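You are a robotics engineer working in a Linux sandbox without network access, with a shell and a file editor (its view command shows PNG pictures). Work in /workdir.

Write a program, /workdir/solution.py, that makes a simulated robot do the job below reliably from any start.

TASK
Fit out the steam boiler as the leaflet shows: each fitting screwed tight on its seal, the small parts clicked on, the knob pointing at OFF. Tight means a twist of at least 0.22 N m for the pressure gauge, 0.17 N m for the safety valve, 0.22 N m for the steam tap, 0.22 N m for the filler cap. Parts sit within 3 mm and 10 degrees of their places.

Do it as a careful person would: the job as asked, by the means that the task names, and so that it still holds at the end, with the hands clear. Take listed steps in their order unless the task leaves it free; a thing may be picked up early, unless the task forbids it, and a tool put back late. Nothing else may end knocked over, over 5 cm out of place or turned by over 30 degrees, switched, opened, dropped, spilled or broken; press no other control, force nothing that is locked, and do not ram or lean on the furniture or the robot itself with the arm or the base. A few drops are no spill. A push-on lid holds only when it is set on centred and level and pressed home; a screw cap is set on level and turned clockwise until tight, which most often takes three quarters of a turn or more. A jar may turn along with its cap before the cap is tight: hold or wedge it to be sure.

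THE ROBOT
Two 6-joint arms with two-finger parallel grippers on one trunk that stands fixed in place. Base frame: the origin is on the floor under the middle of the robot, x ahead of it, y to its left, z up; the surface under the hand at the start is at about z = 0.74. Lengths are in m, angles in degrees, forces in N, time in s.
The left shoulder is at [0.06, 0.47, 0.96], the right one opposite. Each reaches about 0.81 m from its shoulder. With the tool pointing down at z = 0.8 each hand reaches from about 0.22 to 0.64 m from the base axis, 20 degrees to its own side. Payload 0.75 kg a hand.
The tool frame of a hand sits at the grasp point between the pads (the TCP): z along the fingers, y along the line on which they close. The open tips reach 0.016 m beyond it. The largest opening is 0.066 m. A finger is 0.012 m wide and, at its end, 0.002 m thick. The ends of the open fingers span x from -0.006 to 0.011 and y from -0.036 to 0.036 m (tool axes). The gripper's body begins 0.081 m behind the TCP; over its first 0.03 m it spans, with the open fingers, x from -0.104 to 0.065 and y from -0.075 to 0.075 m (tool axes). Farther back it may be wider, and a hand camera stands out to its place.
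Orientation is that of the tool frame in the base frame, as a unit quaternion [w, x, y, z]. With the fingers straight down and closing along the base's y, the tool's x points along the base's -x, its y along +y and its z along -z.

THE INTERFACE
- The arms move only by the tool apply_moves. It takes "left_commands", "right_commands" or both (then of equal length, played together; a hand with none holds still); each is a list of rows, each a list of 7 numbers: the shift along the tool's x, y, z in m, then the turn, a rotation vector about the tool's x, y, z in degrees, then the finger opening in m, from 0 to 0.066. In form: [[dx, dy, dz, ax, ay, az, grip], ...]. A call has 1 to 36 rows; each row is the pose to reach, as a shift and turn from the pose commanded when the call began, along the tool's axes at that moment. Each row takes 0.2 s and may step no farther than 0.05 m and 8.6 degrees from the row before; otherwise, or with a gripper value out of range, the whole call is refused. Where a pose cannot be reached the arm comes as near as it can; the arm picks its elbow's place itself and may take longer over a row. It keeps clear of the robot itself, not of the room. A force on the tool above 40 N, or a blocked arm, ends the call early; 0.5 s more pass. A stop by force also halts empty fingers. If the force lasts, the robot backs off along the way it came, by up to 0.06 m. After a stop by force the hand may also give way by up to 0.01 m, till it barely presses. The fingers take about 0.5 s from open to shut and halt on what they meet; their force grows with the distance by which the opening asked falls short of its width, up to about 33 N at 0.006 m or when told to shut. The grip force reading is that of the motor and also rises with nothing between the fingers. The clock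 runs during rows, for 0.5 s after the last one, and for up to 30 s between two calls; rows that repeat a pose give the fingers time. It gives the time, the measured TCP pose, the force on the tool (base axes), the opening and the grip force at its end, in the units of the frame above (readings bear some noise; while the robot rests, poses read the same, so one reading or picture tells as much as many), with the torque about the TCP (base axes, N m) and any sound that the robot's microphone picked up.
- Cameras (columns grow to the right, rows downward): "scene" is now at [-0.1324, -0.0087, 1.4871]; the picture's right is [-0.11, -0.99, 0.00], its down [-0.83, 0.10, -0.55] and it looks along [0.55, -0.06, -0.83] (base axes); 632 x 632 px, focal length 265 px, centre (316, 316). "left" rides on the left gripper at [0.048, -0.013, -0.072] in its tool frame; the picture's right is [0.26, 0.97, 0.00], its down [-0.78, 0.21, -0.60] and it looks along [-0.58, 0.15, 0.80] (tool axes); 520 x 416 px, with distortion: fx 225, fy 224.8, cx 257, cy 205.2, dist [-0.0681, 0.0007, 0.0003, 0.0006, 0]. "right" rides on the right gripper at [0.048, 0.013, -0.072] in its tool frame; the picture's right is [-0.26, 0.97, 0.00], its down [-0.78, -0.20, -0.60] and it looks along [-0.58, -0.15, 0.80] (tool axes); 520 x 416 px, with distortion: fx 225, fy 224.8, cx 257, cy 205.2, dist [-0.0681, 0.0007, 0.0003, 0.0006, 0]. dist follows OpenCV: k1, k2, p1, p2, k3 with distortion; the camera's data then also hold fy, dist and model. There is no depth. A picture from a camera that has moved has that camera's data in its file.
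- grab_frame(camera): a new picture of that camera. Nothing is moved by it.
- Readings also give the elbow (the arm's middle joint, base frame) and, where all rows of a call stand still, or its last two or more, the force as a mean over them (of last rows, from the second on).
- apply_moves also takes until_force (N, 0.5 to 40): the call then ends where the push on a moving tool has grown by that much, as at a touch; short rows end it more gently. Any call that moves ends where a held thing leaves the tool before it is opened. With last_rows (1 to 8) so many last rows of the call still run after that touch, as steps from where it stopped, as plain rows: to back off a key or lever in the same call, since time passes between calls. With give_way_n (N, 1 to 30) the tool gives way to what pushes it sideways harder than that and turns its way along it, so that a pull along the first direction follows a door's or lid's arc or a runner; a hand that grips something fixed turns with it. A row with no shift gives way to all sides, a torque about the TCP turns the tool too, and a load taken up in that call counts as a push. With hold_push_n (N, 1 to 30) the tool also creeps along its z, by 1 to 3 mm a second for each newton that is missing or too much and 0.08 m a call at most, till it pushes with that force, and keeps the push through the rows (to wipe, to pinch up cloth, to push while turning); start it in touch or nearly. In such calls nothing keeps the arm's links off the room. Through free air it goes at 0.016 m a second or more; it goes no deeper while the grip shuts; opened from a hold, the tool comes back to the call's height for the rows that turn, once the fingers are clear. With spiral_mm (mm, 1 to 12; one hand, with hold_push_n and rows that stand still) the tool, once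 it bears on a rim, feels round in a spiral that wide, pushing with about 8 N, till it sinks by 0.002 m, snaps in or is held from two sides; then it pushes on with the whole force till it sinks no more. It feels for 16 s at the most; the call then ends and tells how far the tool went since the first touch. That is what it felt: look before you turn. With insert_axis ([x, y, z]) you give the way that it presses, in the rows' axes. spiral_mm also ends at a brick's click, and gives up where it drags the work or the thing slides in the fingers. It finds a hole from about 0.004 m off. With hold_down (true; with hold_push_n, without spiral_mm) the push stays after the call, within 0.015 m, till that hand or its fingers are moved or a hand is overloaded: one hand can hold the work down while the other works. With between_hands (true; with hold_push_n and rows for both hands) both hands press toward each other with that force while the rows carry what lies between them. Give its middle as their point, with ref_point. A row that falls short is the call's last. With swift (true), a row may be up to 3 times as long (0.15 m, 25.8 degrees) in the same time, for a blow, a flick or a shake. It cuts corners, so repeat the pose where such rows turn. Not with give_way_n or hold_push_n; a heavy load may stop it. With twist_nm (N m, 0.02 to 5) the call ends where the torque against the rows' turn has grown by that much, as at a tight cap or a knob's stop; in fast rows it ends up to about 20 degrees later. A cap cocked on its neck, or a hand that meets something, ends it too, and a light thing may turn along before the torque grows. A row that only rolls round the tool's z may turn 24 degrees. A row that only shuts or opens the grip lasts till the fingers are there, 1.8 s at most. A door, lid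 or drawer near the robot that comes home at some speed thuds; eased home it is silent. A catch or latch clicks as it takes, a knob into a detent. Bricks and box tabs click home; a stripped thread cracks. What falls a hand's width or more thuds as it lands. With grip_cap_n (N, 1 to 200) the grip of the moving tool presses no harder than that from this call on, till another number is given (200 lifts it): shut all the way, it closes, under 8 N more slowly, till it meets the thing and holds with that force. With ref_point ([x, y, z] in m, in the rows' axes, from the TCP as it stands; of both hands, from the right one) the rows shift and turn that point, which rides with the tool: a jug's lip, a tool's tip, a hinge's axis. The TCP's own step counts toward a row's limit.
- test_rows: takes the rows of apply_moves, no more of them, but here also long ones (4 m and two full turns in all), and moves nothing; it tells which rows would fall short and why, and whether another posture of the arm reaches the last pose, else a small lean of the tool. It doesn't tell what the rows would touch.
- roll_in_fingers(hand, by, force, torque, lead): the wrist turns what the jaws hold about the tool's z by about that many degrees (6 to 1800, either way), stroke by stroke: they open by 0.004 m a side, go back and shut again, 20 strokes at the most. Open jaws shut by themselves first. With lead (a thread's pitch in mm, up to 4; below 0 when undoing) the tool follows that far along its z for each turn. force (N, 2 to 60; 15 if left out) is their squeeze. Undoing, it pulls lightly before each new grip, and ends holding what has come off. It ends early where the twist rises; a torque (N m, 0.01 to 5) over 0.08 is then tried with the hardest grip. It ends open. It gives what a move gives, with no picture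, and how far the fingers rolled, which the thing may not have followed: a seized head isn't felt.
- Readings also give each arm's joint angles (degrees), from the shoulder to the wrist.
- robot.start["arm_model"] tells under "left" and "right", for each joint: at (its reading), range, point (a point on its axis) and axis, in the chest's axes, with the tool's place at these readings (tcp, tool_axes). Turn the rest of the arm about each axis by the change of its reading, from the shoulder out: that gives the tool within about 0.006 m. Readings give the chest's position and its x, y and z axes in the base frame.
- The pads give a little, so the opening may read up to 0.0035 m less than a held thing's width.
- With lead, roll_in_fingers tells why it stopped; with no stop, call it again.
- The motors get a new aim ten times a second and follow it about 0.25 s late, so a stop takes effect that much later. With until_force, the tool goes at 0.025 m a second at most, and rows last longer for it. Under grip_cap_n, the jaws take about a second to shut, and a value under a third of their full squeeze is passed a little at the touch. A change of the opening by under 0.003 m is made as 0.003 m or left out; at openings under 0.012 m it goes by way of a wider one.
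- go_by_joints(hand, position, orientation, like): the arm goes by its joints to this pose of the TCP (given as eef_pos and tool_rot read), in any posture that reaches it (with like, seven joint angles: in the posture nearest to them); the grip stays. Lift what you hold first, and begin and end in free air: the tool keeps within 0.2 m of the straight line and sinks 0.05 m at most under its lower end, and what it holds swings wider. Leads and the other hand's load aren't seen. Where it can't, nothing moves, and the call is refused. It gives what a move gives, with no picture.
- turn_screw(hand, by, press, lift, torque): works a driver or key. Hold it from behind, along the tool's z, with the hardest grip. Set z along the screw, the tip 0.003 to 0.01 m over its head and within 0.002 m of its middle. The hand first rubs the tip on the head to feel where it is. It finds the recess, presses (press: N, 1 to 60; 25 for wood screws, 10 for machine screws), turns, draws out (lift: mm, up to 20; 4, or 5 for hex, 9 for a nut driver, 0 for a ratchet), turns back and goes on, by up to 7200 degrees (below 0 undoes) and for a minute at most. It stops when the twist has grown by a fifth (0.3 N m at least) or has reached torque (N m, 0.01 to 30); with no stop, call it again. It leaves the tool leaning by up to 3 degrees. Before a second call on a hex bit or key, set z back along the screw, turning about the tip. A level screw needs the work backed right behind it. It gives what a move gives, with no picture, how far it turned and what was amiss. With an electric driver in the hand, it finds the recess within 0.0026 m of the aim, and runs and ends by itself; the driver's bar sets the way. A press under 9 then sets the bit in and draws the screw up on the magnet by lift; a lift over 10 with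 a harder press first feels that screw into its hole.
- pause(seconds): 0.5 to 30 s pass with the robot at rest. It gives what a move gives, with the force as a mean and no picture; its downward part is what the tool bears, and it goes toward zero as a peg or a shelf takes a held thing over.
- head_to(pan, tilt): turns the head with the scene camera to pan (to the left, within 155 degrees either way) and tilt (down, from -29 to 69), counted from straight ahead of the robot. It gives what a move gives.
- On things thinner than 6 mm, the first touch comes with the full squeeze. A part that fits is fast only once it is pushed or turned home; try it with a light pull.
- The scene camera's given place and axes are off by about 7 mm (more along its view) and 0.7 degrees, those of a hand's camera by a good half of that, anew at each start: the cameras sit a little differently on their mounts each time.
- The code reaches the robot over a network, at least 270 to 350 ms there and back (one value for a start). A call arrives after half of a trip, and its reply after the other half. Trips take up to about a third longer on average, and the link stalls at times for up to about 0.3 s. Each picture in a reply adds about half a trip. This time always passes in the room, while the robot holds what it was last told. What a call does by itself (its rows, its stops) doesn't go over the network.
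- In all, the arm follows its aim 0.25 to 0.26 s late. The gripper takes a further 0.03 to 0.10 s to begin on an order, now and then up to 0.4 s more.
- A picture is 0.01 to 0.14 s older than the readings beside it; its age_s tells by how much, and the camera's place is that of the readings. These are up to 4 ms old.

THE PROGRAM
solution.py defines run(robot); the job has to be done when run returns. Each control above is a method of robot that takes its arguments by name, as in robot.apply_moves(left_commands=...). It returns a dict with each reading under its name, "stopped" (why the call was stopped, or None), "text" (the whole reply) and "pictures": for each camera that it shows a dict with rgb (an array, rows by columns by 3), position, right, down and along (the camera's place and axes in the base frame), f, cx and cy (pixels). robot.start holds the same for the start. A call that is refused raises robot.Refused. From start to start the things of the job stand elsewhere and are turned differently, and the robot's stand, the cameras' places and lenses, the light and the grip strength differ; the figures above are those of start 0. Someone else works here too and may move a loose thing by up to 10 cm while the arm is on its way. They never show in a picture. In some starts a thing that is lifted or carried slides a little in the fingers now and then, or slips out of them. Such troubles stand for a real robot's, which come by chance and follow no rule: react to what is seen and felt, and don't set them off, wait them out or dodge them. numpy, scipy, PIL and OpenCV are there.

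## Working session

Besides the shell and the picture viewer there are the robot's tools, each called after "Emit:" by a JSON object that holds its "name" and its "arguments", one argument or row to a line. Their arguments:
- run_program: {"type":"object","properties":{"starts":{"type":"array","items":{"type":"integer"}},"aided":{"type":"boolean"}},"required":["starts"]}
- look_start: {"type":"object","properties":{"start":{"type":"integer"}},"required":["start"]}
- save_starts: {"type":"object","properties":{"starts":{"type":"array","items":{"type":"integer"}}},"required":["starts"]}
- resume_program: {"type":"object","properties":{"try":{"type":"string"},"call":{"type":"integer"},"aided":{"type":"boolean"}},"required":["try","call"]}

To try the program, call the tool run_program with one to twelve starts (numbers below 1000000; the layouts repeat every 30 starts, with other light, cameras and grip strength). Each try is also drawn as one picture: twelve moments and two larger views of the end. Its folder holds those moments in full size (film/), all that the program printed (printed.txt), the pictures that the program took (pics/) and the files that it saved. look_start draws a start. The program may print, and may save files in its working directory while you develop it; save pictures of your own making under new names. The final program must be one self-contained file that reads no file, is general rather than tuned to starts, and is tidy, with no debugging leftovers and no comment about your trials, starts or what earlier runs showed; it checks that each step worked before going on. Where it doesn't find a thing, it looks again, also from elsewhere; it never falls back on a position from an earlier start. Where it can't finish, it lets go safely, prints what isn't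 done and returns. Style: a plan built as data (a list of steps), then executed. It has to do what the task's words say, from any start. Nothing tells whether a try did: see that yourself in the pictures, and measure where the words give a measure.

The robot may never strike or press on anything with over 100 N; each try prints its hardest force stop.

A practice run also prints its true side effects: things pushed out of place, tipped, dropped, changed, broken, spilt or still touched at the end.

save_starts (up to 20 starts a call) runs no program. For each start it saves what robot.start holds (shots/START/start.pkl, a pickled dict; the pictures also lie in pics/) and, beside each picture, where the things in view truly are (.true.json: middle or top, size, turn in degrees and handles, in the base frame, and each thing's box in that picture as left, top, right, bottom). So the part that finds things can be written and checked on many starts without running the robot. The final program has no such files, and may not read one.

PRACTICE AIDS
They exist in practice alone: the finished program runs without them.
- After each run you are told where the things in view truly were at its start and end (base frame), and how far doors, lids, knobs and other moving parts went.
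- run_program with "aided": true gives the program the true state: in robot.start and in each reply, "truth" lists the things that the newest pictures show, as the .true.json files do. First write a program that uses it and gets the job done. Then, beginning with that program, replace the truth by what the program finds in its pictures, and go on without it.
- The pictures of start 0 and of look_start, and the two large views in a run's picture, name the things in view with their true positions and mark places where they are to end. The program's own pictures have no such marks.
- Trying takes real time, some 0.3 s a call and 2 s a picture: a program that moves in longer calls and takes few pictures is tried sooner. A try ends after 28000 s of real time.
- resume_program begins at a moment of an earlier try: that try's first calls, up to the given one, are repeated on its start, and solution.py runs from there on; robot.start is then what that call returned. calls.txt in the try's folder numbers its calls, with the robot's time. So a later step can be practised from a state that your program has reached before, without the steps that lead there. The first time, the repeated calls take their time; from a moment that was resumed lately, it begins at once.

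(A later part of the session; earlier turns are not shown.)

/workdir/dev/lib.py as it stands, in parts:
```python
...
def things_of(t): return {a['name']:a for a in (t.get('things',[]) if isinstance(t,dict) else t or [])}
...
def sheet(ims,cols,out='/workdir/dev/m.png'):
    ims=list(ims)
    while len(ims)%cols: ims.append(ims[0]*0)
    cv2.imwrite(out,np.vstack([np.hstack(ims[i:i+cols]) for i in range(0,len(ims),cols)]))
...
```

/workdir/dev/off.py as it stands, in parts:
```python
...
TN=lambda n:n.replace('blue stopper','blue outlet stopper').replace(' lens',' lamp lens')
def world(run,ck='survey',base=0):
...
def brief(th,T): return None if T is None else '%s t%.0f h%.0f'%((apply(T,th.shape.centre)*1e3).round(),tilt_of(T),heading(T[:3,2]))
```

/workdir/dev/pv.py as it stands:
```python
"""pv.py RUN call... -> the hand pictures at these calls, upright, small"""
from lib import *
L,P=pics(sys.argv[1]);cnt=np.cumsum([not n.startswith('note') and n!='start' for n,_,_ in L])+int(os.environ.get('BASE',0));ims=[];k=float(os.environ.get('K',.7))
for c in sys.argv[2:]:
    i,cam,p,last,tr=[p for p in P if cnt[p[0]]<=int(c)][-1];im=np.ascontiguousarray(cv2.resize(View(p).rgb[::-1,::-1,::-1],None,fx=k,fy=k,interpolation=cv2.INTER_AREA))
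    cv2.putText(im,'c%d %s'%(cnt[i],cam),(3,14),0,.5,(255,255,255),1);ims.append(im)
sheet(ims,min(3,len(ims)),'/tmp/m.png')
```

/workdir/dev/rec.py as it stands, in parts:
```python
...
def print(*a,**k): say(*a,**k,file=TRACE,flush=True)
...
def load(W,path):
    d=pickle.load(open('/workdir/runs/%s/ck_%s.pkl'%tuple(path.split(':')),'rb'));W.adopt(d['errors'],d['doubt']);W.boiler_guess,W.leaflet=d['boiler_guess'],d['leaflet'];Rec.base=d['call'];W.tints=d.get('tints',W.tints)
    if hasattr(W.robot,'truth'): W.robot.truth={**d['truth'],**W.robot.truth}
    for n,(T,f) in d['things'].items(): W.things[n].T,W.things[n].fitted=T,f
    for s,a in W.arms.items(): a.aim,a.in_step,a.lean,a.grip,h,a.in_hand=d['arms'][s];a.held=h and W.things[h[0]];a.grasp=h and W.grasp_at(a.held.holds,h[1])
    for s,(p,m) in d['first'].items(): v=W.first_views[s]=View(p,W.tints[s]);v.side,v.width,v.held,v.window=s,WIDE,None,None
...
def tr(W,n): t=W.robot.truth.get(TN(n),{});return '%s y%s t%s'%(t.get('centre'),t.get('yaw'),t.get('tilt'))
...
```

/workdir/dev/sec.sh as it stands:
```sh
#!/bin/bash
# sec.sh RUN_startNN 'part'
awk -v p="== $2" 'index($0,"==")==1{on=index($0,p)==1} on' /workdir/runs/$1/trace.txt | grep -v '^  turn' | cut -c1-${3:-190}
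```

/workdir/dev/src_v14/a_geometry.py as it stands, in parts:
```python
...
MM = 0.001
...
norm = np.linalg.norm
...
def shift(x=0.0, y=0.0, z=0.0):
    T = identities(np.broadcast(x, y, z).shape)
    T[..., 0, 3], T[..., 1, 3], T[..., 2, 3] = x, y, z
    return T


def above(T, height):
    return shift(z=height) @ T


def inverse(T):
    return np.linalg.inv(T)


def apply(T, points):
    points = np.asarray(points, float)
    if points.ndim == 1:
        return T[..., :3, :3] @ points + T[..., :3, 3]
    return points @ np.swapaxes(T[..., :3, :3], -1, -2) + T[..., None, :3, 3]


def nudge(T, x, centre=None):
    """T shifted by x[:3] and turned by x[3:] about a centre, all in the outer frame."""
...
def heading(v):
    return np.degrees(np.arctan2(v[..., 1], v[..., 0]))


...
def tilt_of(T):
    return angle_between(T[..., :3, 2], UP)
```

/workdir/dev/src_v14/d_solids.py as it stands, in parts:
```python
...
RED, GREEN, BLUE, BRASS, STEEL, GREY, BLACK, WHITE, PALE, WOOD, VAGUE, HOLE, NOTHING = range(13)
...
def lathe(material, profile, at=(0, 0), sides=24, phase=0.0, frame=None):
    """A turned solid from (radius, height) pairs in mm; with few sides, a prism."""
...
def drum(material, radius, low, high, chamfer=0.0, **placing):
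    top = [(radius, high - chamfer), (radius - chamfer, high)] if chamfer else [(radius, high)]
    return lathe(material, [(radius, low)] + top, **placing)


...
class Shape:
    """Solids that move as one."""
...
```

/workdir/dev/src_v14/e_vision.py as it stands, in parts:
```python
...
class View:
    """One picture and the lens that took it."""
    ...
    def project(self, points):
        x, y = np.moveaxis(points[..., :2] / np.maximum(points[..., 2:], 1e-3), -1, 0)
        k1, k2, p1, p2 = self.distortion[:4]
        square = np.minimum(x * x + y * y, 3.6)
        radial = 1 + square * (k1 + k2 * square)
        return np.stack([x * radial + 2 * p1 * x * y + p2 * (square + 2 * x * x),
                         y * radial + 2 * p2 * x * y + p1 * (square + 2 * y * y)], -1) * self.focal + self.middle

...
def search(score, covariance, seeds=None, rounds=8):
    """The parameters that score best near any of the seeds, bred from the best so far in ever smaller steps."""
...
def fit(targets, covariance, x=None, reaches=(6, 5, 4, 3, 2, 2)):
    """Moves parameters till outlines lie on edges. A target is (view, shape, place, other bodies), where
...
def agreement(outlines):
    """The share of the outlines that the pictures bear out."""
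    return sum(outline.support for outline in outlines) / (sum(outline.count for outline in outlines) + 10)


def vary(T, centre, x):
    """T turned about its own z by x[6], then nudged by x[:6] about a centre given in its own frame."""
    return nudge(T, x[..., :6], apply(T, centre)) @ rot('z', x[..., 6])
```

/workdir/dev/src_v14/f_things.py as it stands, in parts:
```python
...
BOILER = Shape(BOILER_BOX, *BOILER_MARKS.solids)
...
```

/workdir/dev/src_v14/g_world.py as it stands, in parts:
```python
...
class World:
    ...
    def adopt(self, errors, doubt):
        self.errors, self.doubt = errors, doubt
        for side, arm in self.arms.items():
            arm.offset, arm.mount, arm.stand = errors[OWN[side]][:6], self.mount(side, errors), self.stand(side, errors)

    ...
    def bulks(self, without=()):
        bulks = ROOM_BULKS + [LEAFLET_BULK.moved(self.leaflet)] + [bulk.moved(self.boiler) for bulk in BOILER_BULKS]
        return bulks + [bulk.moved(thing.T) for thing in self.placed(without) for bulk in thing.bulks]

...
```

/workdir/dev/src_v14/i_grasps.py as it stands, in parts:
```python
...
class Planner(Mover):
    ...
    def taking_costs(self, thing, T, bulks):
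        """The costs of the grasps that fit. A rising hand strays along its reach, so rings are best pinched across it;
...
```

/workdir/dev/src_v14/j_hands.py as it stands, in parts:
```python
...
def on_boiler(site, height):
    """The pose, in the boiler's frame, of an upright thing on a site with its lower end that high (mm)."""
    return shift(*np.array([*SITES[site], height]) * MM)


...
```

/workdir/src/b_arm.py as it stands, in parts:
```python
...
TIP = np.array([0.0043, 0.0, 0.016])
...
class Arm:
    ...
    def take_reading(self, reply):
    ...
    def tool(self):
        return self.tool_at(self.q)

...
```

```bash
cd /workdir/dev && cat > t202.py <<'E'
from off import *
D=pickle.load(open('/tmp/gauge.pkl','rb'))
ims=[]
a=np.linspace(0,2*np.pi,60)
for run,c,rgb,f,m,d,T in [D[i] for i in (0,2,7,19,24,28)]:
    v=View(dict(rgb=rgb,f=f[0],fy=f[1],cx=m[0],cy=m[1],dist=d))
    mid=v.project(apply(T,np.array([0,0,.036])));size=400;k=3.8*norm(T[:3,3])/.15;h=size/2
    im=cv2.warpAffine(rgb[:,:,::-1].copy(),np.array([[k,0,h-k*mid[0]],[0,k,h-k*mid[1]]]),(size,size),flags=cv2.INTER_CUBIC)
    for r,z,col in((22.4,45.05,(255,0,255)),(24.75,43.4,(255,255,0)),(24.75,27.5,(0,255,0))):
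        for q in v.project(apply(T,np.c_[r*np.cos(a),r*np.sin(a),z+0*a]*MM)): cv2.circle(im,tuple(((q-mid)*k+h).round().astype(int)),1,col,-1)
    ims.append(np.ascontiguousarray(im[::-1,::-1]))
sheet(ims,3,'/tmp/m.png')
E
python - < t202.py
```

```text
(no output)
```

View /tmp/m.png

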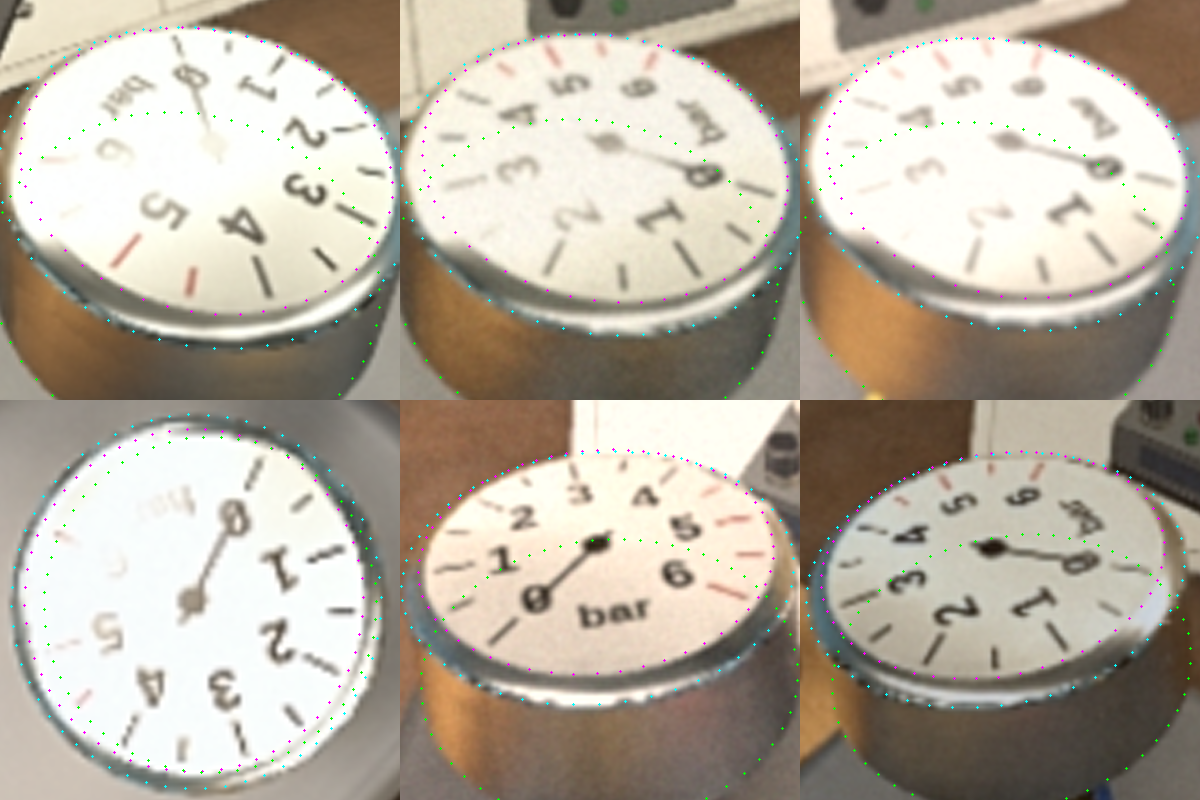

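```bash
cd /workdir/dev && cat > t203.py <<'E'
from off import *
D=pickle.load(open('/tmp/gauge.pkl','rb'))
foot=[drum(BRASS, 11.5, 0, 22, sides=6, phase=30), drum(BRASS, 6.5, 22, 27.5)]
M={'now':Shape(*foot,drum(VAGUE, 24.75, 27.5, 45, 1.6, sides=32), drum(PALE, 22.4, 45, 45.05, sides=32)),
 'both':Shape(*foot,drum(VAGUE, 24.75, 27.5, 43.2, sides=32),lathe(STEEL,[(24.75,43.2),(23.15,45)],sides=32), drum(PALE, 22.4, 45, 45.05, sides=32)),
 'outer':Shape(*foot,drum(VAGUE, 24.75, 27.5, 43.2, sides=32),lathe(PALE,[(24.75,43.2),(22.4,45.05)],sides=32)),
 'sil':Shape(*foot,lathe(VAGUE,[(24.75,27.5),(24.75,43.2),(22.4,45.05)],sides=32))}
Vs=[(View(dict(rgb=rgb,f=f[0],fy=f[1],cx=m[0],cy=m[1],dist=d)),T) for run,c,rgb,f,m,d,T in D]
for name,sh in M.items():
  for reaches in ((8,6,4,3,2,2),(4,3,2,2)):
   for tip in (4,1):
    rng=np.random.default_rng(1);E=[];A=[]
    for v,T in Vs:
        S=nudge(np.eye(4),rng.normal(size=6)*[.5*MM,.5*MM,MM,.5,.5,0],np.array([0,0,.036]));c=np.array([0,0,.045])
        place=lambda x:T@vary(S,c,x)
        x,_,o=fit([(v,sh,place,[(BOILER,T@inverse(on_boiler('GAUGE',10)))])],np.diag([2*MM,2*MM,2.5*MM,tip,tip,.1,.1])**2,reaches=reaches)
        R=vary(S,c,x);E.append([norm(R[:2,3])*1e3,R[2,3]*1e3,tilt_of(R),norm(apply(R,c)[:2])*1e3]);A.append(agreement(o))
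    E=np.array(E);print(name,len(reaches),tip,'mean',E.mean(0),'max',np.abs(E).max(0),'agree %.2f min %.2f'%(np.mean(A),min(A)))
E
python - < t203.py
```

```text
now 6 4 mean [ 2.44 -0.06  4.01  0.91] max [5.49 2.31 8.19 2.07] agree 0.46 min 0.33
now 6 1 mean [0.62 0.22 1.   0.52] max [1.8  2.01 3.   2.46] agree 0.44 min 0.27
now 4 4 mean [1.52 0.34 2.35 0.58] max [4.23 1.63 6.93 1.88] agree 0.48 min 0.33
now 4 1 mean [0.58 0.53 0.8  0.42] max [1.34 1.98 2.75 2.39] agree 0.46 min 0.35
both 6 4 mean [1.98 0.13 3.03 0.65] max [5.72 2.07 8.35 1.9 ] agree 0.40 min 0.27
both 6 1 mean [0.73 0.38 0.83 0.53] max [1.85 2.02 1.92 2.66] agree 0.38 min 0.23
both 4 4 mean [1.49 0.23 2.26 0.54] max [3.76 2.06 7.02 1.77] agree 0.40 min 0.25
both 4 1 mean [0.68 0.44 0.8  0.4 ] max [1.6  2.03 1.33 2.07] agree 0.39 min 0.25
outer 6 4 mean [ 1.5  -0.01  2.26  0.64] max [2.86 6.86 5.75 2.54] agree 0.48 min 0.30
outer 6 1 mean [ 0.97 -0.21  1.19  0.56] max [2.39 7.42 2.55 2.32] agree 0.47 min 0.30
outer 4 4 mean [ 1.29 -0.05  1.92  0.58] max [2.89 6.88 5.79 2.53] agree 0.47 min 0.31
outer 4 1 mean [ 0.87 -0.22  1.08  0.53] max [2.39 7.44 2.55 2.33] agree 0.47 min 0.31
sil 6 4 mean [ 1.33 -0.91  1.78  0.69] max [3.44 7.39 5.54 1.85] agree 0.52 min 0.42
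sil 6 1 mean [ 0.67 -0.7   0.54  0.57] max [2.45 7.36 1.03 1.95] agree 0.52 min 0.40
sil 4 4 mean [ 1.28 -0.36  1.95  0.59] max [3.18 3.91 5.45 1.3 ] agree 0.53 min 0.42
sil 4 1 mean [ 0.55 -0.22  0.53  0.44] max [1.14 3.65 1.22 0.86] agree 0.52 min 0.40
```

```bash
cd /workdir/dev && cat > ti.py <<'E'
"""in-hand tilt at line-up: frozen prediction / estimate / truth"""
from off import *
R={}
for f in sorted(glob.glob('/workdir/runs/%s_*/ck_survey.pkl'%sys.argv[1])):
    run=f.split('/')[-2];W,V=world(run);conf=None;ih=None;tr={};lastrow=None
    for i,(n,k,o) in enumerate(W.L):
        tr.update(things_of(o.get('truth')))
        if n=='note:fit':
            W.adopt(k['errors'],W.doubt)
            if k['kind']=='confirm': conf=k
            elif k['kind']=='judged' and ih and ih[0]==k['name']: est=k
        elif n=='note:sight' and ih and ih[0]==k['name']:
            arm=W.arms[ih[2]];lastrow=(k['name'],'%.0f/%.0f/%d'%(tilt_of(arm.tool@ih[1]),tilt_of(arm.tool@k['in_hand']),tr[TN(k['name'])]['tilt']))
        elif n in('apply_moves','go_by_joints'):
            for a in W.arms.values(): a.take_reading(o)
            if 'grip_cap_n' in k:
                s='left' if 'left_commands' in k else 'right'
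                if lastrow: R.setdefault(lastrow[0],[]).append(lastrow[1]);lastrow=None
                ih=(conf['name'],inverse(W.arms[s].tool)@conf['T'],s) if k[s+'_commands'][-1][6]==0 and conf else None
for n,r in R.items(): print(n,' '.join(r))
E
python ti.py '09[014]'
```

```text
black seal 1/1/0 4/2/1 3/0/1 3/0/2 1/3/0 0/0/179 4/0/1 2/1/0 2/0/1 4/1/1 1/0/0 6/0/1 1/0/180 2/0/1 1/0/0 7/0/0 3/1/1 3/0/0 38/1/58 1/1/1 3/1/1 2/1/1 3/1/2 4/1/1 2/1/2 2/1/1
green seal 1/0/0 1/0/1 1/0/1 1/0/1 1/1/1 1/0/2 2/1/1 0/1/1 2/1/2 1/1/1 2/1/1 3/0/0 0/0/0 0/2/0 0/0/1 3/1/1 1/1/0 1/1/179 0/1/1 1/1/1 3/1/1 1/1/0 1/1/1 1/0/1
strainer 2/7/2 2/1/2 2/1/3 1/2/2 2/0/3 2/6/2 4/1/4 5/2/5 2/1/2 4/2/3 3/1/3 3/5/3 2/0/3 2/1/2 0/0/1 0/0/0 1/1/2 0/0/1 0/0/1 0/0/0 2/2/1 0/0/1
filler cap 1/1/2 2/1/2 3/0/1 3/1/1 1/0/1 1/1/1 3/5/4 1/0/1 2/0/1 5/2/4 1/1/1 1/1/1 1/1/0 3/2/5 1/1/1 0/0/0 13/2/2 0/0/0 1/1/1 0/0/0 1/0/1 0/0/2 1/1/1
safety valve 0/0/0 1/0/0 0/1/0 1/0/0 4/0/0 1/1/1 1/0/1 2/2/1 1/0/1 0/1/1 2/1/1 1/2/2 1/1/1 0/1/1 1/0/0 1/0/1 1/0/90 1/1/1 3/0/0 1/0/1 1/1/1 1/0/1
steam tap 1/2/1 1/1/0 0/1/1 3/1/1 1/0/1 5/0/0 3/0/3 3/0/2 1/1/1 1/1/1 3/1/2 3/0/3 4/1/3 2/0/4 1/0/1 4/1/1 1/1/95 1/0/1 1/0/1 2/1/1 1/1/1 1/0/1 1/1/1
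red handwheel 1/1/1 1/0/1 1/0/2 1/0/2 1/1/0 6/1/0 2/0/1 6/0/2 0/0/1 1/1/1 1/0/1 2/1/1 1/0/0 1/0/2 21/1/1 1/1/1 0/0/0 0/0/15 2/1/2 1/0/1 1/0/2 0/0/11 1/1/1 0/0/1
green lens 1/1/1 1/1/2 1/0/0 5/0/1 0/0/1 3/2/3 3/4/3 1/1/1 3/0/4 4/1/4 1/0/2 1/0/1 0/0/0 1/0/0 1/1/1 4/0/4 1/1/1 0/0/0 0/0/1 1/0/1 0/0/1 1/1/0 1/1/1 1/1/1
red lens 1/1/1 2/1/2 0/0/1 1/1/1 1/0/0 2/0/2 1/1/1 1/0/1 1/0/1 3/0/3 2/0/2 3/1/1 1/0/1 2/1/2 1/1/1 4/0/4 1/1/1 1/0/1 0/0/0 0/1/1 2/0/1 1/1/1 2/6/4 1/1/1
blue stopper 1/1/1 2/0/2 0/0/0 2/0/2 2/1/1 2/0/1 0/0/0 1/0/1 1/0/1 2/1/2 2/1/1 1/0/0 1/0/1 2/1/2 0/1/1 1/0/0 2/1/1 2/1/1 2/1/2 1/1/1 3/1/1 0/0/0 3/1/2 0/0/1
heat knob 4/1/3 2/1/2 1/0/1 1/0/2 2/1/2 1/0/1 0/0/1 1/0/1 1/1/1 1/1/2 1/0/1 1/1/2 0/0/0 0/0/1 1/0/1 1/0/1 0/0/0 1/1/1 0/0/1 1/0/1 1/1/1 1/1/1 1/1/1 1/1/1
pressure gauge 1/1/1 1/0/1 4/1/4 2/3/2 0/0/1 8/0/1 1/1/1 0/0/0 1/0/1 1/0/1 1/1/1 0/1/1 2/7/6 0/0/0 19/8/16 4/0/5 0/0/8 1/1/1 0/0/4 0/0/1 0/0/0 4/1/1 5/0/6 0/0/0
```

```bash
cd /workdir/dev && ./sec.sh 094_start191 'red seal' 150 | head -12; echo; ./sec.sh 094_start186 'green seal' 150 | grep -v 'creep\|  sink' | cut -c1-140 | awk '/shove/{n++; if(n%4!=1) next} 1' | head -50
```

```text
== red seal t1080 c608
 take red seal c608 left hold 0 lean 0 [0.362, 0.233, 0.764] y-63.0 t0
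  held c626 w25.5 g4 [1.01] [-0.9  0.1 -0.1  0.3 -2.2  0. ] [0.361, 0.233, 0.813] y-62.0 t2
  set c636 [266.  25. 740.] t0 [0.267, 0.03, 0.742] y-57.0 t0
red seal, try 1: no hand can bring the red seal to its place
 take green lens c649 left hold 0 lean 0 [0.287, 0.066, 0.748] y62.0 t0
  held c660 w18.9 g33 [0.87] [-0.5  0.  -1.6  0.3 -0.4 -0. ] [0.288, 0.066, 0.789] y62.0 t0
  set c672 [495. 373. 746.] t0 [0.49, 0.383, 0.748] y54.0 t0
 take strainer c676 left hold 0 lean 0 [0.292, 0.007, 0.759] y75.0 t0
  held c688 w2.8 g33 [0.6] [-0.5  0.1  1.1  0.   0.3 -4.1] [0.293, 0.007, 0.797] y79.0 t0
  set c699 [304.  47. 761.] t0 [0.304, 0.054, 0.759] y174.0 t0
 take red lens c703 left hold 0 lean 15 [0.329, 0.086, 0.748] y-65.0 t0

== green seal t400 c209
 pry green seal c209 [0.441, 0.362, 0.764] y-85.0 t0 [0.409, 0.324, 0.754] y-85.0 t0
  pried c238 (array([452., 368., 764.]), 58) [0.448, 0.372, 0.763] y-79.0 t57 [0.412, 0.328, 0.754] y-85.0 t0
 take green seal c238 left hold 3 lean 16 [0.448, 0.372, 0.763] y-79.0 t57
  held c261 w3.4 g19 [0.7, 0.82] [-3.1  0.2 -0.1 18.  -0.9 -0.2] [0.449, 0.367, 0.813] y-63.0 t76
  set c272 [335.  -4. 742.] t0 [0.338, -0.001, 0.742] y-145.0 t0
 take green seal c272 right hold 0 lean 30 [0.338, -0.001, 0.742] y-145.0 t0
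  held c291 w4.2 g20 [0.83] [ 0.8 -0.  -0.2  1.9 -1.  -1.1] [0.335, -0.004, 0.788] y-150.0 t2
green seal, try 1: the right arm was stopped: stopped in row 5 (right hand): the held thing left the tool; the commanded pose is now the mea
  shove green seal c304 t566 [328. -61. 749.] tilt 34 [0.332, -0.058, 0.752] y0.0 t46 3.0 left tips way -45 h8
  shove green seal c464 t837 [ 342. -100.  742.] tilt 1 [0.346, -0.097, 0.742] y41.0 t0 3.1 right tips way 45 h8
  shove green seal c610 t1076 [ 342. -102.  749.] tilt 12 [0.346, -0.097, 0.742] y41.0 t0 3.6 right tips way 75 h13
  shove green seal c761 t1312 [341. -99. 742.] tilt 0 [0.346, -0.097, 0.742] y41.0 t0 2.9 right tips way 45 h9
green seal, try 2: no hand can get at the green seal
  shove green seal c920 t1575 [ 342. -103.  749.] tilt 11 [0.346, -0.097, 0.742] y41.0 t0 3.8 right tips way 75 h13
!! 946 stopped in row 2 (right hand): the force on the tool passed its limit at 40 N (the reading
green seal, try 3: the right arm was stopped: stopped in row 2 (right hand): the force on the tool passed its limit at 40 N (the readings ar
  shove green seal c1067 t1831 [339. -99. 742.] tilt 0 [0.344, -0.098, 0.742] y41.0 t0 2.9 right tips way 45 h9
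  shove green seal c1213 t2068 [339. -99. 742.] tilt 0 [0.344, -0.098, 0.742] y41.0 t0 2.9 right tips way 45 h9
  shove green seal c1357 t2297 [ 338. -103.  742.] tilt 0 [0.341, -0.1, 0.742] y41.0 t0 2.9 right tips way 60 h9
green seal, try 4: no hand can get at the green seal
  shove green seal c1512 t2550 [ 336. -109.  742.] tilt 0 [0.341, -0.107, 0.742] y42.0 t0 2.8 right tips way -15 h9
  shove green seal c1655 t2790 [ 340. -106.  749.] tilt 22 [0.345, -0.105, 0.742] y42.0 t0 3.9 right tips way 75 h10
  shove green seal c1794 t3013 [ 345. -104.  742.] tilt 0 [0.349, -0.101, 0.742] y41.0 t0 3.2 left tips way 0 h9
!! 1826 stopped in row 2 (left hand): the force on the tool passed its limit at 40 N (the readings
 take steam tap c1843 right hold 0 lean 5 [0.54, -0.257, 0.751] y-2.0 t95
  held c1856 w23.6 g33 [0.45] [  -0.2    0.2    1.5 -115.8   -0.3   -1. ] [0.538, -0.257, 0.785] y-1.0 t95
  set c1868 [ 462. -415.  754.] t95 [0.469, -0.404, 0.751] y156.0 t95
 take steam tap c1868 right hold 1 lean 47 [0.469, -0.404, 0.751] y156.0 t95
  held c1880 w27.4 g33 [0.7] [-1.3 -0.1  0.3  8.3  2.5 11. ] [0.468, -0.404, 0.79] y154.0 t93
!! 1913 stopped in row 2 (right hand): the arm was blocked (hand on something outside); the comman
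green seal, try 5: the right arm was stopped: stopped in row 2 (right hand): the arm was blocked (hand on something outside); the commanded 
  set c1924 [ 470. -420.  754.] t95 [0.483, -0.403, 0.751] y120.0 t95
 take green seal c1937 right hold 3 lean 13 [0.356, -0.093, 0.742] y23.0 t0
green seal, try 6: the green seal lies otherwise than it seemed
 take red handwheel c1951 right hold 0 lean 15 [0.379, -0.118, 0.748] y8.0 t0
green seal, try 7: something is in the way of the right hand
 take green seal c1972 right hold 1 lean 30 [0.356, -0.093, 0.742] y23.0 t0
  held c1986 w4.6 g20 [0.88] [ 0.6 -0.2  0.  -1.7 -0.   1. ] [0.354, -0.095, 0.789] y27.0 t1
   sight c1998 [-1.5 -0.4  4.7 -1.1  0.8] [0.91] [0.543, -0.046, 0.869] y102.0 t1
  seat c2008 [0.3 0.1 3.9] tilt 1.5 head 58 [0.545, -0.045, 0.847] y102.0 t0
  push c2034 n15 left 0.6 click 0 r lean 31 [-1.5 -1.4] [0.546, -0.045, 0.847] y102.0 t0
  seat c2038 [0.4 0.2 3.8] tilt 0.3 head 57 [0.545, -0.045, 0.847] y102.0 t0
ck green_seal 2038
```

```bash
cd /workdir/dev && ./sec.sh 094_start191 'red seal' 150 | tail -n +13 | grep -v held| cut -c1-110 | head -24;  ./sec.sh 094_start186 'green seal' 150 | grep -A2 'shove' | sed -n '13,24p' | cut -c1-150; cat ../src/c_space.py | sed -n '1,200p' | grep -n "def \|^[A-Z_]* =" ; K=.6 python pv.py 094_start191 636 640
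```

```text
  set c728 [375. 418. 747.] t0 [0.368, 0.426, 0.748] y-60.0 t0
 take red handwheel c732 right hold 0 lean 7 [0.298, -0.054, 0.748] y-152.0 t0
  set c754 [ 352. -528.  747.] t0 [0.362, -0.521, 0.748] y-60.0 t0
red seal, try 2: no hand can get at the red seal
 take strainer c777 left hold 0 lean 0 [0.272, 0.097, 0.759] y174.0 t0
  set c800 [542. 300. 760.] t0 [0.538, 0.31, 0.759] y2.0 t0
red seal, try 3: no hand can get at the red seal
red seal, try 4: no hand can get at the red seal
red seal, try 5: no hand can get at the red seal
red seal, try 6: no hand can get at the red seal
red seal, try 7: no hand can get at the red seal
red seal, try 8: no hand can get at the red seal
red seal, try 9: no hand can get at the red seal
red seal, try 10: no hand can get at the red seal
FAILED red seal
  shove green seal c464 t837 [ 342. -100.  742.] tilt 1 [0.346, -0.097, 0.742] y41.0 t0 3.1 right tips way 45 h8
  sink c482 n12 [ 0.6  0.2  0.3 -0.5 -1.6] w0.0 F6 [0.346, -0.097, 0.742] y41.0 t0 
   creep c489 [ 0. -1.  2.] [1, 2, 1, 1, 1, 3, 2] F6
  shove green seal c502 t903 [342. -99. 743.] tilt 1 [0.346, -0.097, 0.742] y41.0 t0 3.0 right tips way 45 h9
  sink c519 n11 [ 0.6  0.3 -0.2  0.3 -0.2] w0.0 F8 [0.346, -0.097, 0.742] y41.0 t0 
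   creep c525 [-0. -1.  2.] [1, 1, 1, 2, 1, 2] F7
  shove green seal c538 t959 [342. -98. 742.] tilt 0 [0.346, -0.097, 0.742] y41.0 t0 3.1 right tips way 45 h9
  sink c555 n11 [-1.7 -1.2 -0.2 -1.4 -0.3] w0.0 F13 [0.346, -0.097, 0.742] y41.0 t0 
   creep c562 [-1. -1.  1.] [1, 1, 1, 1, 0, 1, 1] F10
  shove green seal c574 t1015 [341. -98. 742.] tilt 0 [0.346, -0.097, 0.742] y41.0 t0 3.1 right tips way 30 h9
  sink c591 n12 [-1.1 -3.  -0.9 -1.   0.6] w0.0 F11 [0.346, -0.097, 0.742] y41.0 t0 
   creep c598 [ 0. -2.  1.] [0, 0, 0, -1, 0, 0, 1] F12
5:TABLE = 0.74
11:    def __init__(self, T, half, round_=False):
15:    def moved(self, T):
18:    def distance(self, points):
25:    def surface(self):
34:def post(radius, low, high, at=(0, 0)):
40:def slab(x, y, z):
46:def finger_section(z):
51:def gripper_balls():
70:def hand_balls(width):
75:def clearance(tools, balls, bulks, enough=0.03):
91:def joint_line(a, b):
96:def lifted(arm, q, height):
104:def route(arm, start, goal, balls, bulks, margin=0.025):
109:    def line_is_free(a, b):
```

View /tmp/m.png

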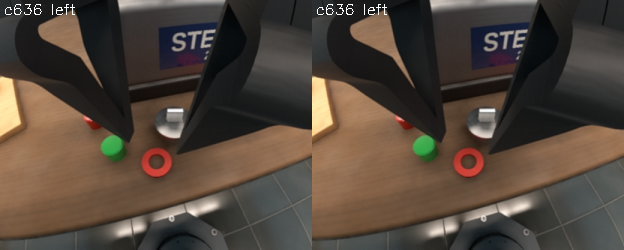

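```bash
cd /workdir/dev && sed -n '44,103p' ../src/c_space.py; sed -n '160,174p' ../src/g_world.py; python - <<'E'
from off import *
W,V=world('094_start191','blue_seal');th=W.things['red seal']
print(brief(th,th.T),th.T[2,3])
for dz in (0,.5,1,1.5,2,3): print(dz,W.taking_costs(th,above(th.T,dz*MM),W.bulks([th])).min((2,3)))
E
```

```text
def finger_section(z):
    """The spans of a finger at z along the tool: across it, and outward from the half opening (mm)."""
    return [np.interp(z, [-55, 16], ends) for ends in ((-26.4, -0.65), (23.35, 9.17), (7.13, 0), (32.9, 1.93))]


def gripper_balls():
    """Balls (x, y, z, radius in mm) that cover one finger, and those that cover the rest of the hand."""
    finger = []
    for z in (16, 11, 5, -2, -10, -19, -29, -40, -52, -66):
        low, high, inner, outer = finger_section(z)
        low, high, outer = (-21, 21, 28) if z < -60 else (low, 28, 28) if z < -45 else (low, high, outer)
        finger += [(x, y, z, (16 - z) * 0.04) for x in np.linspace(low, high, 3)
                   for y in ((inner, outer) if z > -15 else (inner, (inner + outer) / 2, outer))]
    body = [(x, y, -97, 19) for x in (-16, 16) for y in np.linspace(-62, 62, 7)]
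    body += [(54, y, -81, 13) for y in (-15, 15)]
    body += [(x, y, z, 14) for x, z in ((-96, -110), (-78, -119), (-50, -118)) for y in (-10, 10)]
    body += [(x, y, z, 5) for x, z in ((-100, -96), (-83, -104), (-65, -112), (-109, -116)) for y in (-20, -7, 7, 20)]
    body += [(0, 0, -128, 30), (0, 0, -155, 32), (0, 0, -180, 35), (0, 0, -205, 35)]
    return np.array(finger) * MM, np.array(body) * MM


FINGER_BALLS, BODY_BALLS = gripper_balls()


def hand_balls(width):
    finger = FINGER_BALLS + [0, width / 2, 0, 0]
    return np.vstack([finger, finger * [1, -1, 1, 1], BODY_BALLS])


def clearance(tools, balls, bulks, enough=0.03):
    """For each tool pose, the least gap between the balls that ride on it and the table or a bulk."""
    tools = tools.reshape(-1, 4, 4)
    points = apply(tools, balls[:, :3])
    points[..., 2] += 2.5 * MM * (balls[:, 2] > 0.004)  # fingertips may come right down on what is below them
    gaps = (points[..., 2] - TABLE - balls[:, 3]).min(1, initial=enough)
    coarse = apply(tools, np.array([(0, 0, -0.02), (0, 0, -0.13)]))
    reach = [np.max((norm(balls[:, :3] - (0, 0, z), axis=1) + balls[:, 3])[part], initial=0) + enough
             for z, part in ((-0.02, balls[:, 2] > -0.06), (-0.13, balls[:, 2] <= -0.06))]
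    for bulk in bulks:
        near = (bulk.distance(coarse) < reach).any(1) & (gaps > -0.004)
        if near.any():
            gaps[near] = np.minimum(gaps[near], (bulk.distance(points[near]) - balls[:, 3]).min(1))
    return gaps


def joint_line(a, b):
    count = int(np.max(np.abs(b - a) * [1, 1, 0.8, 0.3, 0.35, 0.2]) / 1.5) + 2
    return np.linspace(a, b, count)


def lifted(arm, q, height):
    """The joint angles that put the tool that much higher, and nearer to the shoulder if need be."""
    T = arm.tool_at(q)
    inward = unit((SHOULDER[arm.side] - T[:3, 3]) * [1, 1, 0])
    options = arm.joints_for(np.array([pose(UP * height + inward * d) @ T for d in np.arange(0, 0.16, 0.005)]))
    return next((option for option in options if slack(option) > -4 and option[2] > min(q[2] - 8, 45)), q)



    def placed(self, without=()):
        held = [arm.held for arm in self.arms.values()]
        return [thing for thing in self.things.values()
                if thing.T is not None and thing not in without and thing not in held]

    def bulks(self, without=()):
        bulks = ROOM_BULKS + [LEAFLET_BULK.moved(self.leaflet)] + [bulk.moved(self.boiler) for bulk in BOILER_BULKS]
        return bulks + [bulk.moved(thing.T) for thing in self.placed(without) for bulk in thing.bulks]

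    def hand_bodies(self, view, without=()):
        back = inverse(self.arms[view.side].mount)
        load = [] if view.held is None or view.held in without else [(view.held.shape, back @ view.in_hand)]
        return [(shape, back @ shift(y=s * view.width / 2)) for pair in (FINGER, KNUCKLE)
                for shape, s in zip(pair, (1, -1))] + load
[266.  25. 741.] t0 h21 0.7385151032101707
0 [[inf inf inf inf]
 [inf inf inf inf]]
0.5 [[ inf 1.71  inf  inf]
 [ inf 1.81  inf  inf]]
1 [[ inf 1.54  inf  inf]
 [ inf 1.63  inf  inf]]
1.5 [[ inf 1.37  inf  inf]
 [ inf 1.47  inf  inf]]
2 [[ inf 1.22  inf  inf]
 [ inf 1.32  inf  inf]]
3 [[ inf 0.96  inf  inf]
 [ inf 1.06  inf  inf]]
```

```bash
cd /workdir/dev && python - <<'E'
from off import *
for ck in('black_seal','green_seal'):
    W,V=world('094_start186',ck);th=W.things['green seal']
    print([(n,brief(t,t.T)) for n,t in W.things.items() if t.T is not None and norm(t.centre-[.34,-.1,.74])<.1])
    for x,y in((.342,-.1),(.339,-.099),(.352,-.095),(.33,-.09)):
        print(x,y,W.taking_costs(th,shift(x,y,.74),W.bulks([th])).min((2,3)).ravel())
E
K=.6 python pv.py 094_start186 502 1067 1937
```

```text
[('stopper stand', '[ 349. -158.  750.] t0 h-104'), ('red handwheel', '[354. -99. 748.] t0 h79'), ('safety valve', '[301. -62. 753.] t89 h133')]
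0.342 -0.1 [inf inf inf inf inf inf inf inf]
0.339 -0.099 [inf inf inf inf inf inf inf inf]
0.352 -0.095 [inf inf inf inf inf inf inf inf]
0.33 -0.09 [inf inf inf inf inf inf inf inf]
[('stopper stand', '[ 349. -158.  750.] t0 h-104'), ('red handwheel', '[ 373. -121.  749.] t0 h136'), ('safety valve', '[301. -62. 753.] t89 h133')]
0.342 -0.1 [1.38 1.26  inf  inf 0.64 0.66  inf  inf]
0.339 -0.099 [2.35 2.33  inf  inf 0.64 0.64  inf  inf]
0.352 -0.095 [1.31 0.99  inf  inf 0.66 0.67  inf  inf]
0.33 -0.09 [inf inf inf inf inf inf inf inf]
```

View /tmp/m.png

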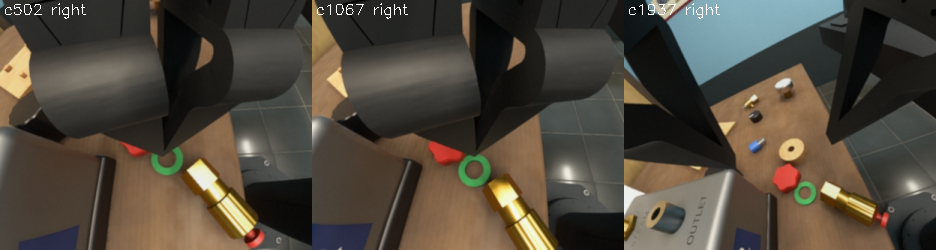

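```bash
cd /workdir/dev && f(){ echo "--- $1"; ./sec.sh 094_start$1 "$2" 140 | grep -B$3 -A1 ', try 1'; }; f 181 'black seal' 3; f 181 'green seal' 6; f 183 'black seal' 3; f 183 'blue seal' 1; f 183 'filler cap' 12; f 183 'red handwheel' 12; f 185 'green seal' 2; f 186 'black seal' 6; f 188 strainer 1; f 191 strainer 1
```

```text
--- 181
 pry black seal c498 [0.584, 0.377, 0.764] y-89.0 t0 [0.548, 0.412, 0.754] y-89.0 t0
  pried c526 (array([611., 378., 764.]), 26) [0.598, 0.389, 0.765] y-86.0 t26 [0.554, 0.417, 0.754] y-85.0 t0
 take black seal c526 left hold 0 lean 27 [0.598, 0.389, 0.765] y-86.0 t26
black seal, try 1: the fingers missed the black seal
 take black seal c547 left hold 1 lean 31 [0.597, 0.389, 0.765] y-81.0 t24
--- 181
  held c687 w3.8 g20 [0.95] [-1.5 -0.1 -1.7 -0.8 -1.3 -0.7] [0.411, 0.359, 0.792] y-100.0 t3
   sight c700 [-1.1  0.1  4.7  0.1  0.5] [0.91] [0.544, -0.044, 0.869] y-172.0 t0
  sink c707 n5 [-1.  -0.9  0.7 -0.1  0.6] w3.8 F12 [0.545, -0.045, 0.864] y-172.0 t0 
  sink c718 n0 [-1.2 -0.6 -0.5  4.7 -4.6] w3.8 F12 [0.544, -0.045, 0.863] y-175.0 t8 
  seat c722 [-0.7 -0.1 18.9] tilt 21.7 head -62 [0.543, -0.046, 0.86] y178.0 t35
  push c746 n12 left -3.2 click 0 l lean 45 [0.1 1.2] [0.541, -0.057, 0.859] y134.0 t90
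green seal, try 1: the green seal is not seen on its site
  shove green seal c760 t1316 [543. -66. 855.] tilt 91 [0.541, -0.057, 0.859] y134.0 t90 2.4 right tips way 135 h113
--- 183
  pried c79 (array([600., 193., 766.]), 27) [0.6, 0.192, 0.765] y-103.0 t27 [0.566, 0.238, 0.754] y-97.0 t0
 take black seal c79 left hold 1 lean 31 [0.6, 0.192, 0.765] y-103.0 t27
  held c93 w5.5 g20 [0.42, 0.68] [ -2.9  -0.6   3.7 -31.2 -17.9 -15.5] [0.595, 0.19, 0.819] y-125.0 t25
black seal, try 1: the black seal sits badly in the hand
  set c120 [388. 347. 742.] t0 [0.387, 0.349, 0.742] y-90.0 t0
--- 183
 take blue seal c439 left hold 3 lean 32 [0.529, 0.282, 0.764] y-87.0 t0
blue seal, try 1: the blue seal lies otherwise than it seemed
 take blue seal c451 left hold 0 lean 30 [0.529, 0.282, 0.764] y-87.0 t0
--- 183
   sight c598 [-0.4  0.8 20.9 -0.8  0.3] [0.53] [0.453, 0.057, 0.898] y-154.0 t2
  sink c604 n2 [ 0.1  0.2 19.4 -1.2  0.1] w48.9 F21 [0.454, 0.056, 0.896] y-154.0 t2 
  rub n5 [-0.7  1.8]
  sink c611 n2 [ 0.7  1.2 16.9 -0.9  0.3] w48.9 F9 [0.453, 0.058, 0.894] y-154.0 t1 
   sight c626 [-0.7 -2.1 21.5 -1.6  1.3] [0.48] [0.454, 0.055, 0.898] y-154.0 t3
  sink c638 n2 [ 0.   0.3 18.2 -1.6  0.9] w48.9 F20 [0.454, 0.057, 0.894] y-154.0 t1 
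  rub n8 [-0.5  1.9]
  sink c648 n2 [ 0.9  1.  14.3 -1.3  0.6] w48.9 F4 [0.454, 0.058, 0.891] y-155.0 t6 
   sight c664 [-1.1 -1.  19.6 -2.3  0.4] [0.58] [0.453, 0.056, 0.896] y-154.0 t2
  sink c676 n2 [ 0.   0.6 20.3 -0.8  1.5] w48.9 F9 [0.455, 0.057, 0.897] y-155.0 t2 
  rub n7 [3.5 1.2]
  sink c685 n2 [-0.2  0.2 17.3  0.7  1.2] w48.9 F13 [0.457, 0.056, 0.894] y-158.0 t4 
filler cap, try 1: the filler cap does not go on
  set c700 [340.   1. 763.] t0 [0.34, -0.001, 0.763] y131.0 t0
--- 183
   sight c1380 [-1.1  0.2 13.9 -0.5  0.3] [0.99] [0.542, -0.145, 0.917] y164.0 t1
  sink c1384 n2 [ 1.6  0.2 10.4 -0.5 -0.3] w37.0 F16 [0.544, -0.145, 0.913] y164.0 t1 
  rub n5 [-1.1 -3.4]
  sink c1392 n3 [ 0.7  0.3  7.  -1.1  0.9] w37.0 F6 [0.544, -0.147, 0.91] y164.0 t16 
   sight c1407 [-1.5  0.3 13.7 -0.1 -0.3] [0.79] [0.541, -0.146, 0.916] y165.0 t17
  sink c1411 n2 [ 0.8 -0.3 11.2 -0.2 -0.5] w37.0 F10 [0.543, -0.146, 0.914] y165.0 t17 
  rub n4 [ 1.6 -0.5]
  sink c1417 n2 [ 0.1  0.   7.2  0.1 -0.4] w37.0 F10 [0.544, -0.147, 0.91] y165.0 t16 
   sight c1430 [ 0.3  0.2 14.8 -0.4  0.3] [0.8] [0.543, -0.146, 0.917] y165.0 t15
  sink c1442 n2 [ 0.5 -0.3 11.5  0.   0.8] w37.0 F25 [0.543, -0.146, 0.913] y165.0 t15 
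  rub n4 [ 2.4 -0.2]
  sink c1448 n2 [-0.2  0.2  7.1  0.4  0.8] w37.0 F26 [0.544, -0.146, 0.909] y165.0 t13 
red handwheel, try 1: the red handwheel does not go on
  set c1461 [340.   1. 748.] t0 [0.338, 0.0, 0.748] y135.0 t0
--- 185
  pried c447 (array([568., 400., 767.]), 57) [0.578, 0.397, 0.763] y-99.0 t55 [0.53, 0.366, 0.754] y-101.0 t0
 take green seal c447 left hold 0 lean 44 [0.578, 0.397, 0.763] y-99.0 t55
green seal, try 1: something is in the way of the left hand
 take green seal c466 left hold 2 lean 18 [0.575, 0.397, 0.763] y-100.0 t54
--- 186
 take black seal c77 left hold 0 lean 25 [0.445, 0.287, 0.765] y-82.0 t25
  held c90 w4.9 g20 [0.78] [-1.2  0.   0.   1.3 -0.7 -0.4] [0.443, 0.288, 0.811] y-81.0 t25
   sight c104 [-0.7 -0.2  4.8 -0.6  0.6] [0.55, 0.54] [0.452, 0.154, 0.878] y17.0 t1
  sink c116 n2 [ 0.4 -0.   1.9 -0.6  0.2] w4.9 F7 [0.453, 0.155, 0.874] y16.0 t1 
  sink c129 n2 [-0.4  0.2  0.9  0.2  0.3] w4.9 F15 [0.452, 0.155, 0.873] y17.0 t1 
  seat c133 [-5.1  6.6 22.9] tilt 50.2 head 25 [0.446, 0.162, 0.866] y23.0 t50
black seal, try 1: the black seal is not on its stud
 take black seal c142 left hold 1 lean 50 [0.446, 0.162, 0.866] y23.0 t50
--- 188
 take strainer c552 left hold 0 lean 7 [0.337, 0.265, 0.759] y-64.0 t0
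strainer, try 1: the strainer lies otherwise than it seemed
 take strainer c563 left hold 0 lean 8 [0.337, 0.265, 0.759] y-64.0 t0
--- 191
 take strainer c1037 left hold 0 lean 14 [0.538, 0.31, 0.759] y2.0 t0
strainer, try 1: the strainer lies otherwise than it seemed
 take strainer c1051 left hold 0 lean 7 [0.538, 0.31, 0.759] y2.0 t0
```

```bash
cd /workdir/dev && cat > hg.py <<'E'
"""releases of wall-held rings: where the finger was, and which way the ring went"""
from off import *
import re
n=0
for f in sorted(glob.glob('/workdir/runs/%s_*/trace.txt'%sys.argv[1])):
    run=f.split('/')[-2];L=open(f).read().split('\n');W=None;cur=''
    for a,b in zip(L,L[1:]):
        if a.startswith('=='): cur=a[3:].split(' t')[0]
        if cur in('black seal','green seal') and a.startswith('  sink') and b.startswith('  seat'):
            n+=1;t=int(b.split(' t')[-1]);t=min(t,180-t)
            if t>27:
                if W is None: W,V=world(run)
                c=int(re.search(r'c(\d+)',a)[1]);fit=[k for i,(m,k,o) in enumerate(W.L) if m=='note:fit' and W.cnt[i]==c+1][-1];W.adopt(fit['errors'],W.doubt);v=V(c+1);arm=W.arms[v.side]
                u=apply(arm.tool,TIP)-fit['T'][:3,3];p0,p1=[np.array(eval(re.search(r'\[0\.\d+, [^\]]*\]',x)[0])) for x in(a,b)]
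                print(run,cur,'finger at %.0f'%heading(u),'went %.0f'%heading(p1-p0),'tilt',t,'z',p0[2])
print(n)
E
python hg.py '09[0-4]'
```

```text
090_start118 black seal finger at -101 went -104 tilt 46 z 0.874
093_start135 green seal finger at -75 went -72 tilt 43 z 0.865
094_start181 green seal finger at -133 went -135 tilt 35 z 0.863
094_start186 black seal finger at 150 went 131 tilt 50 z 0.873
81
```

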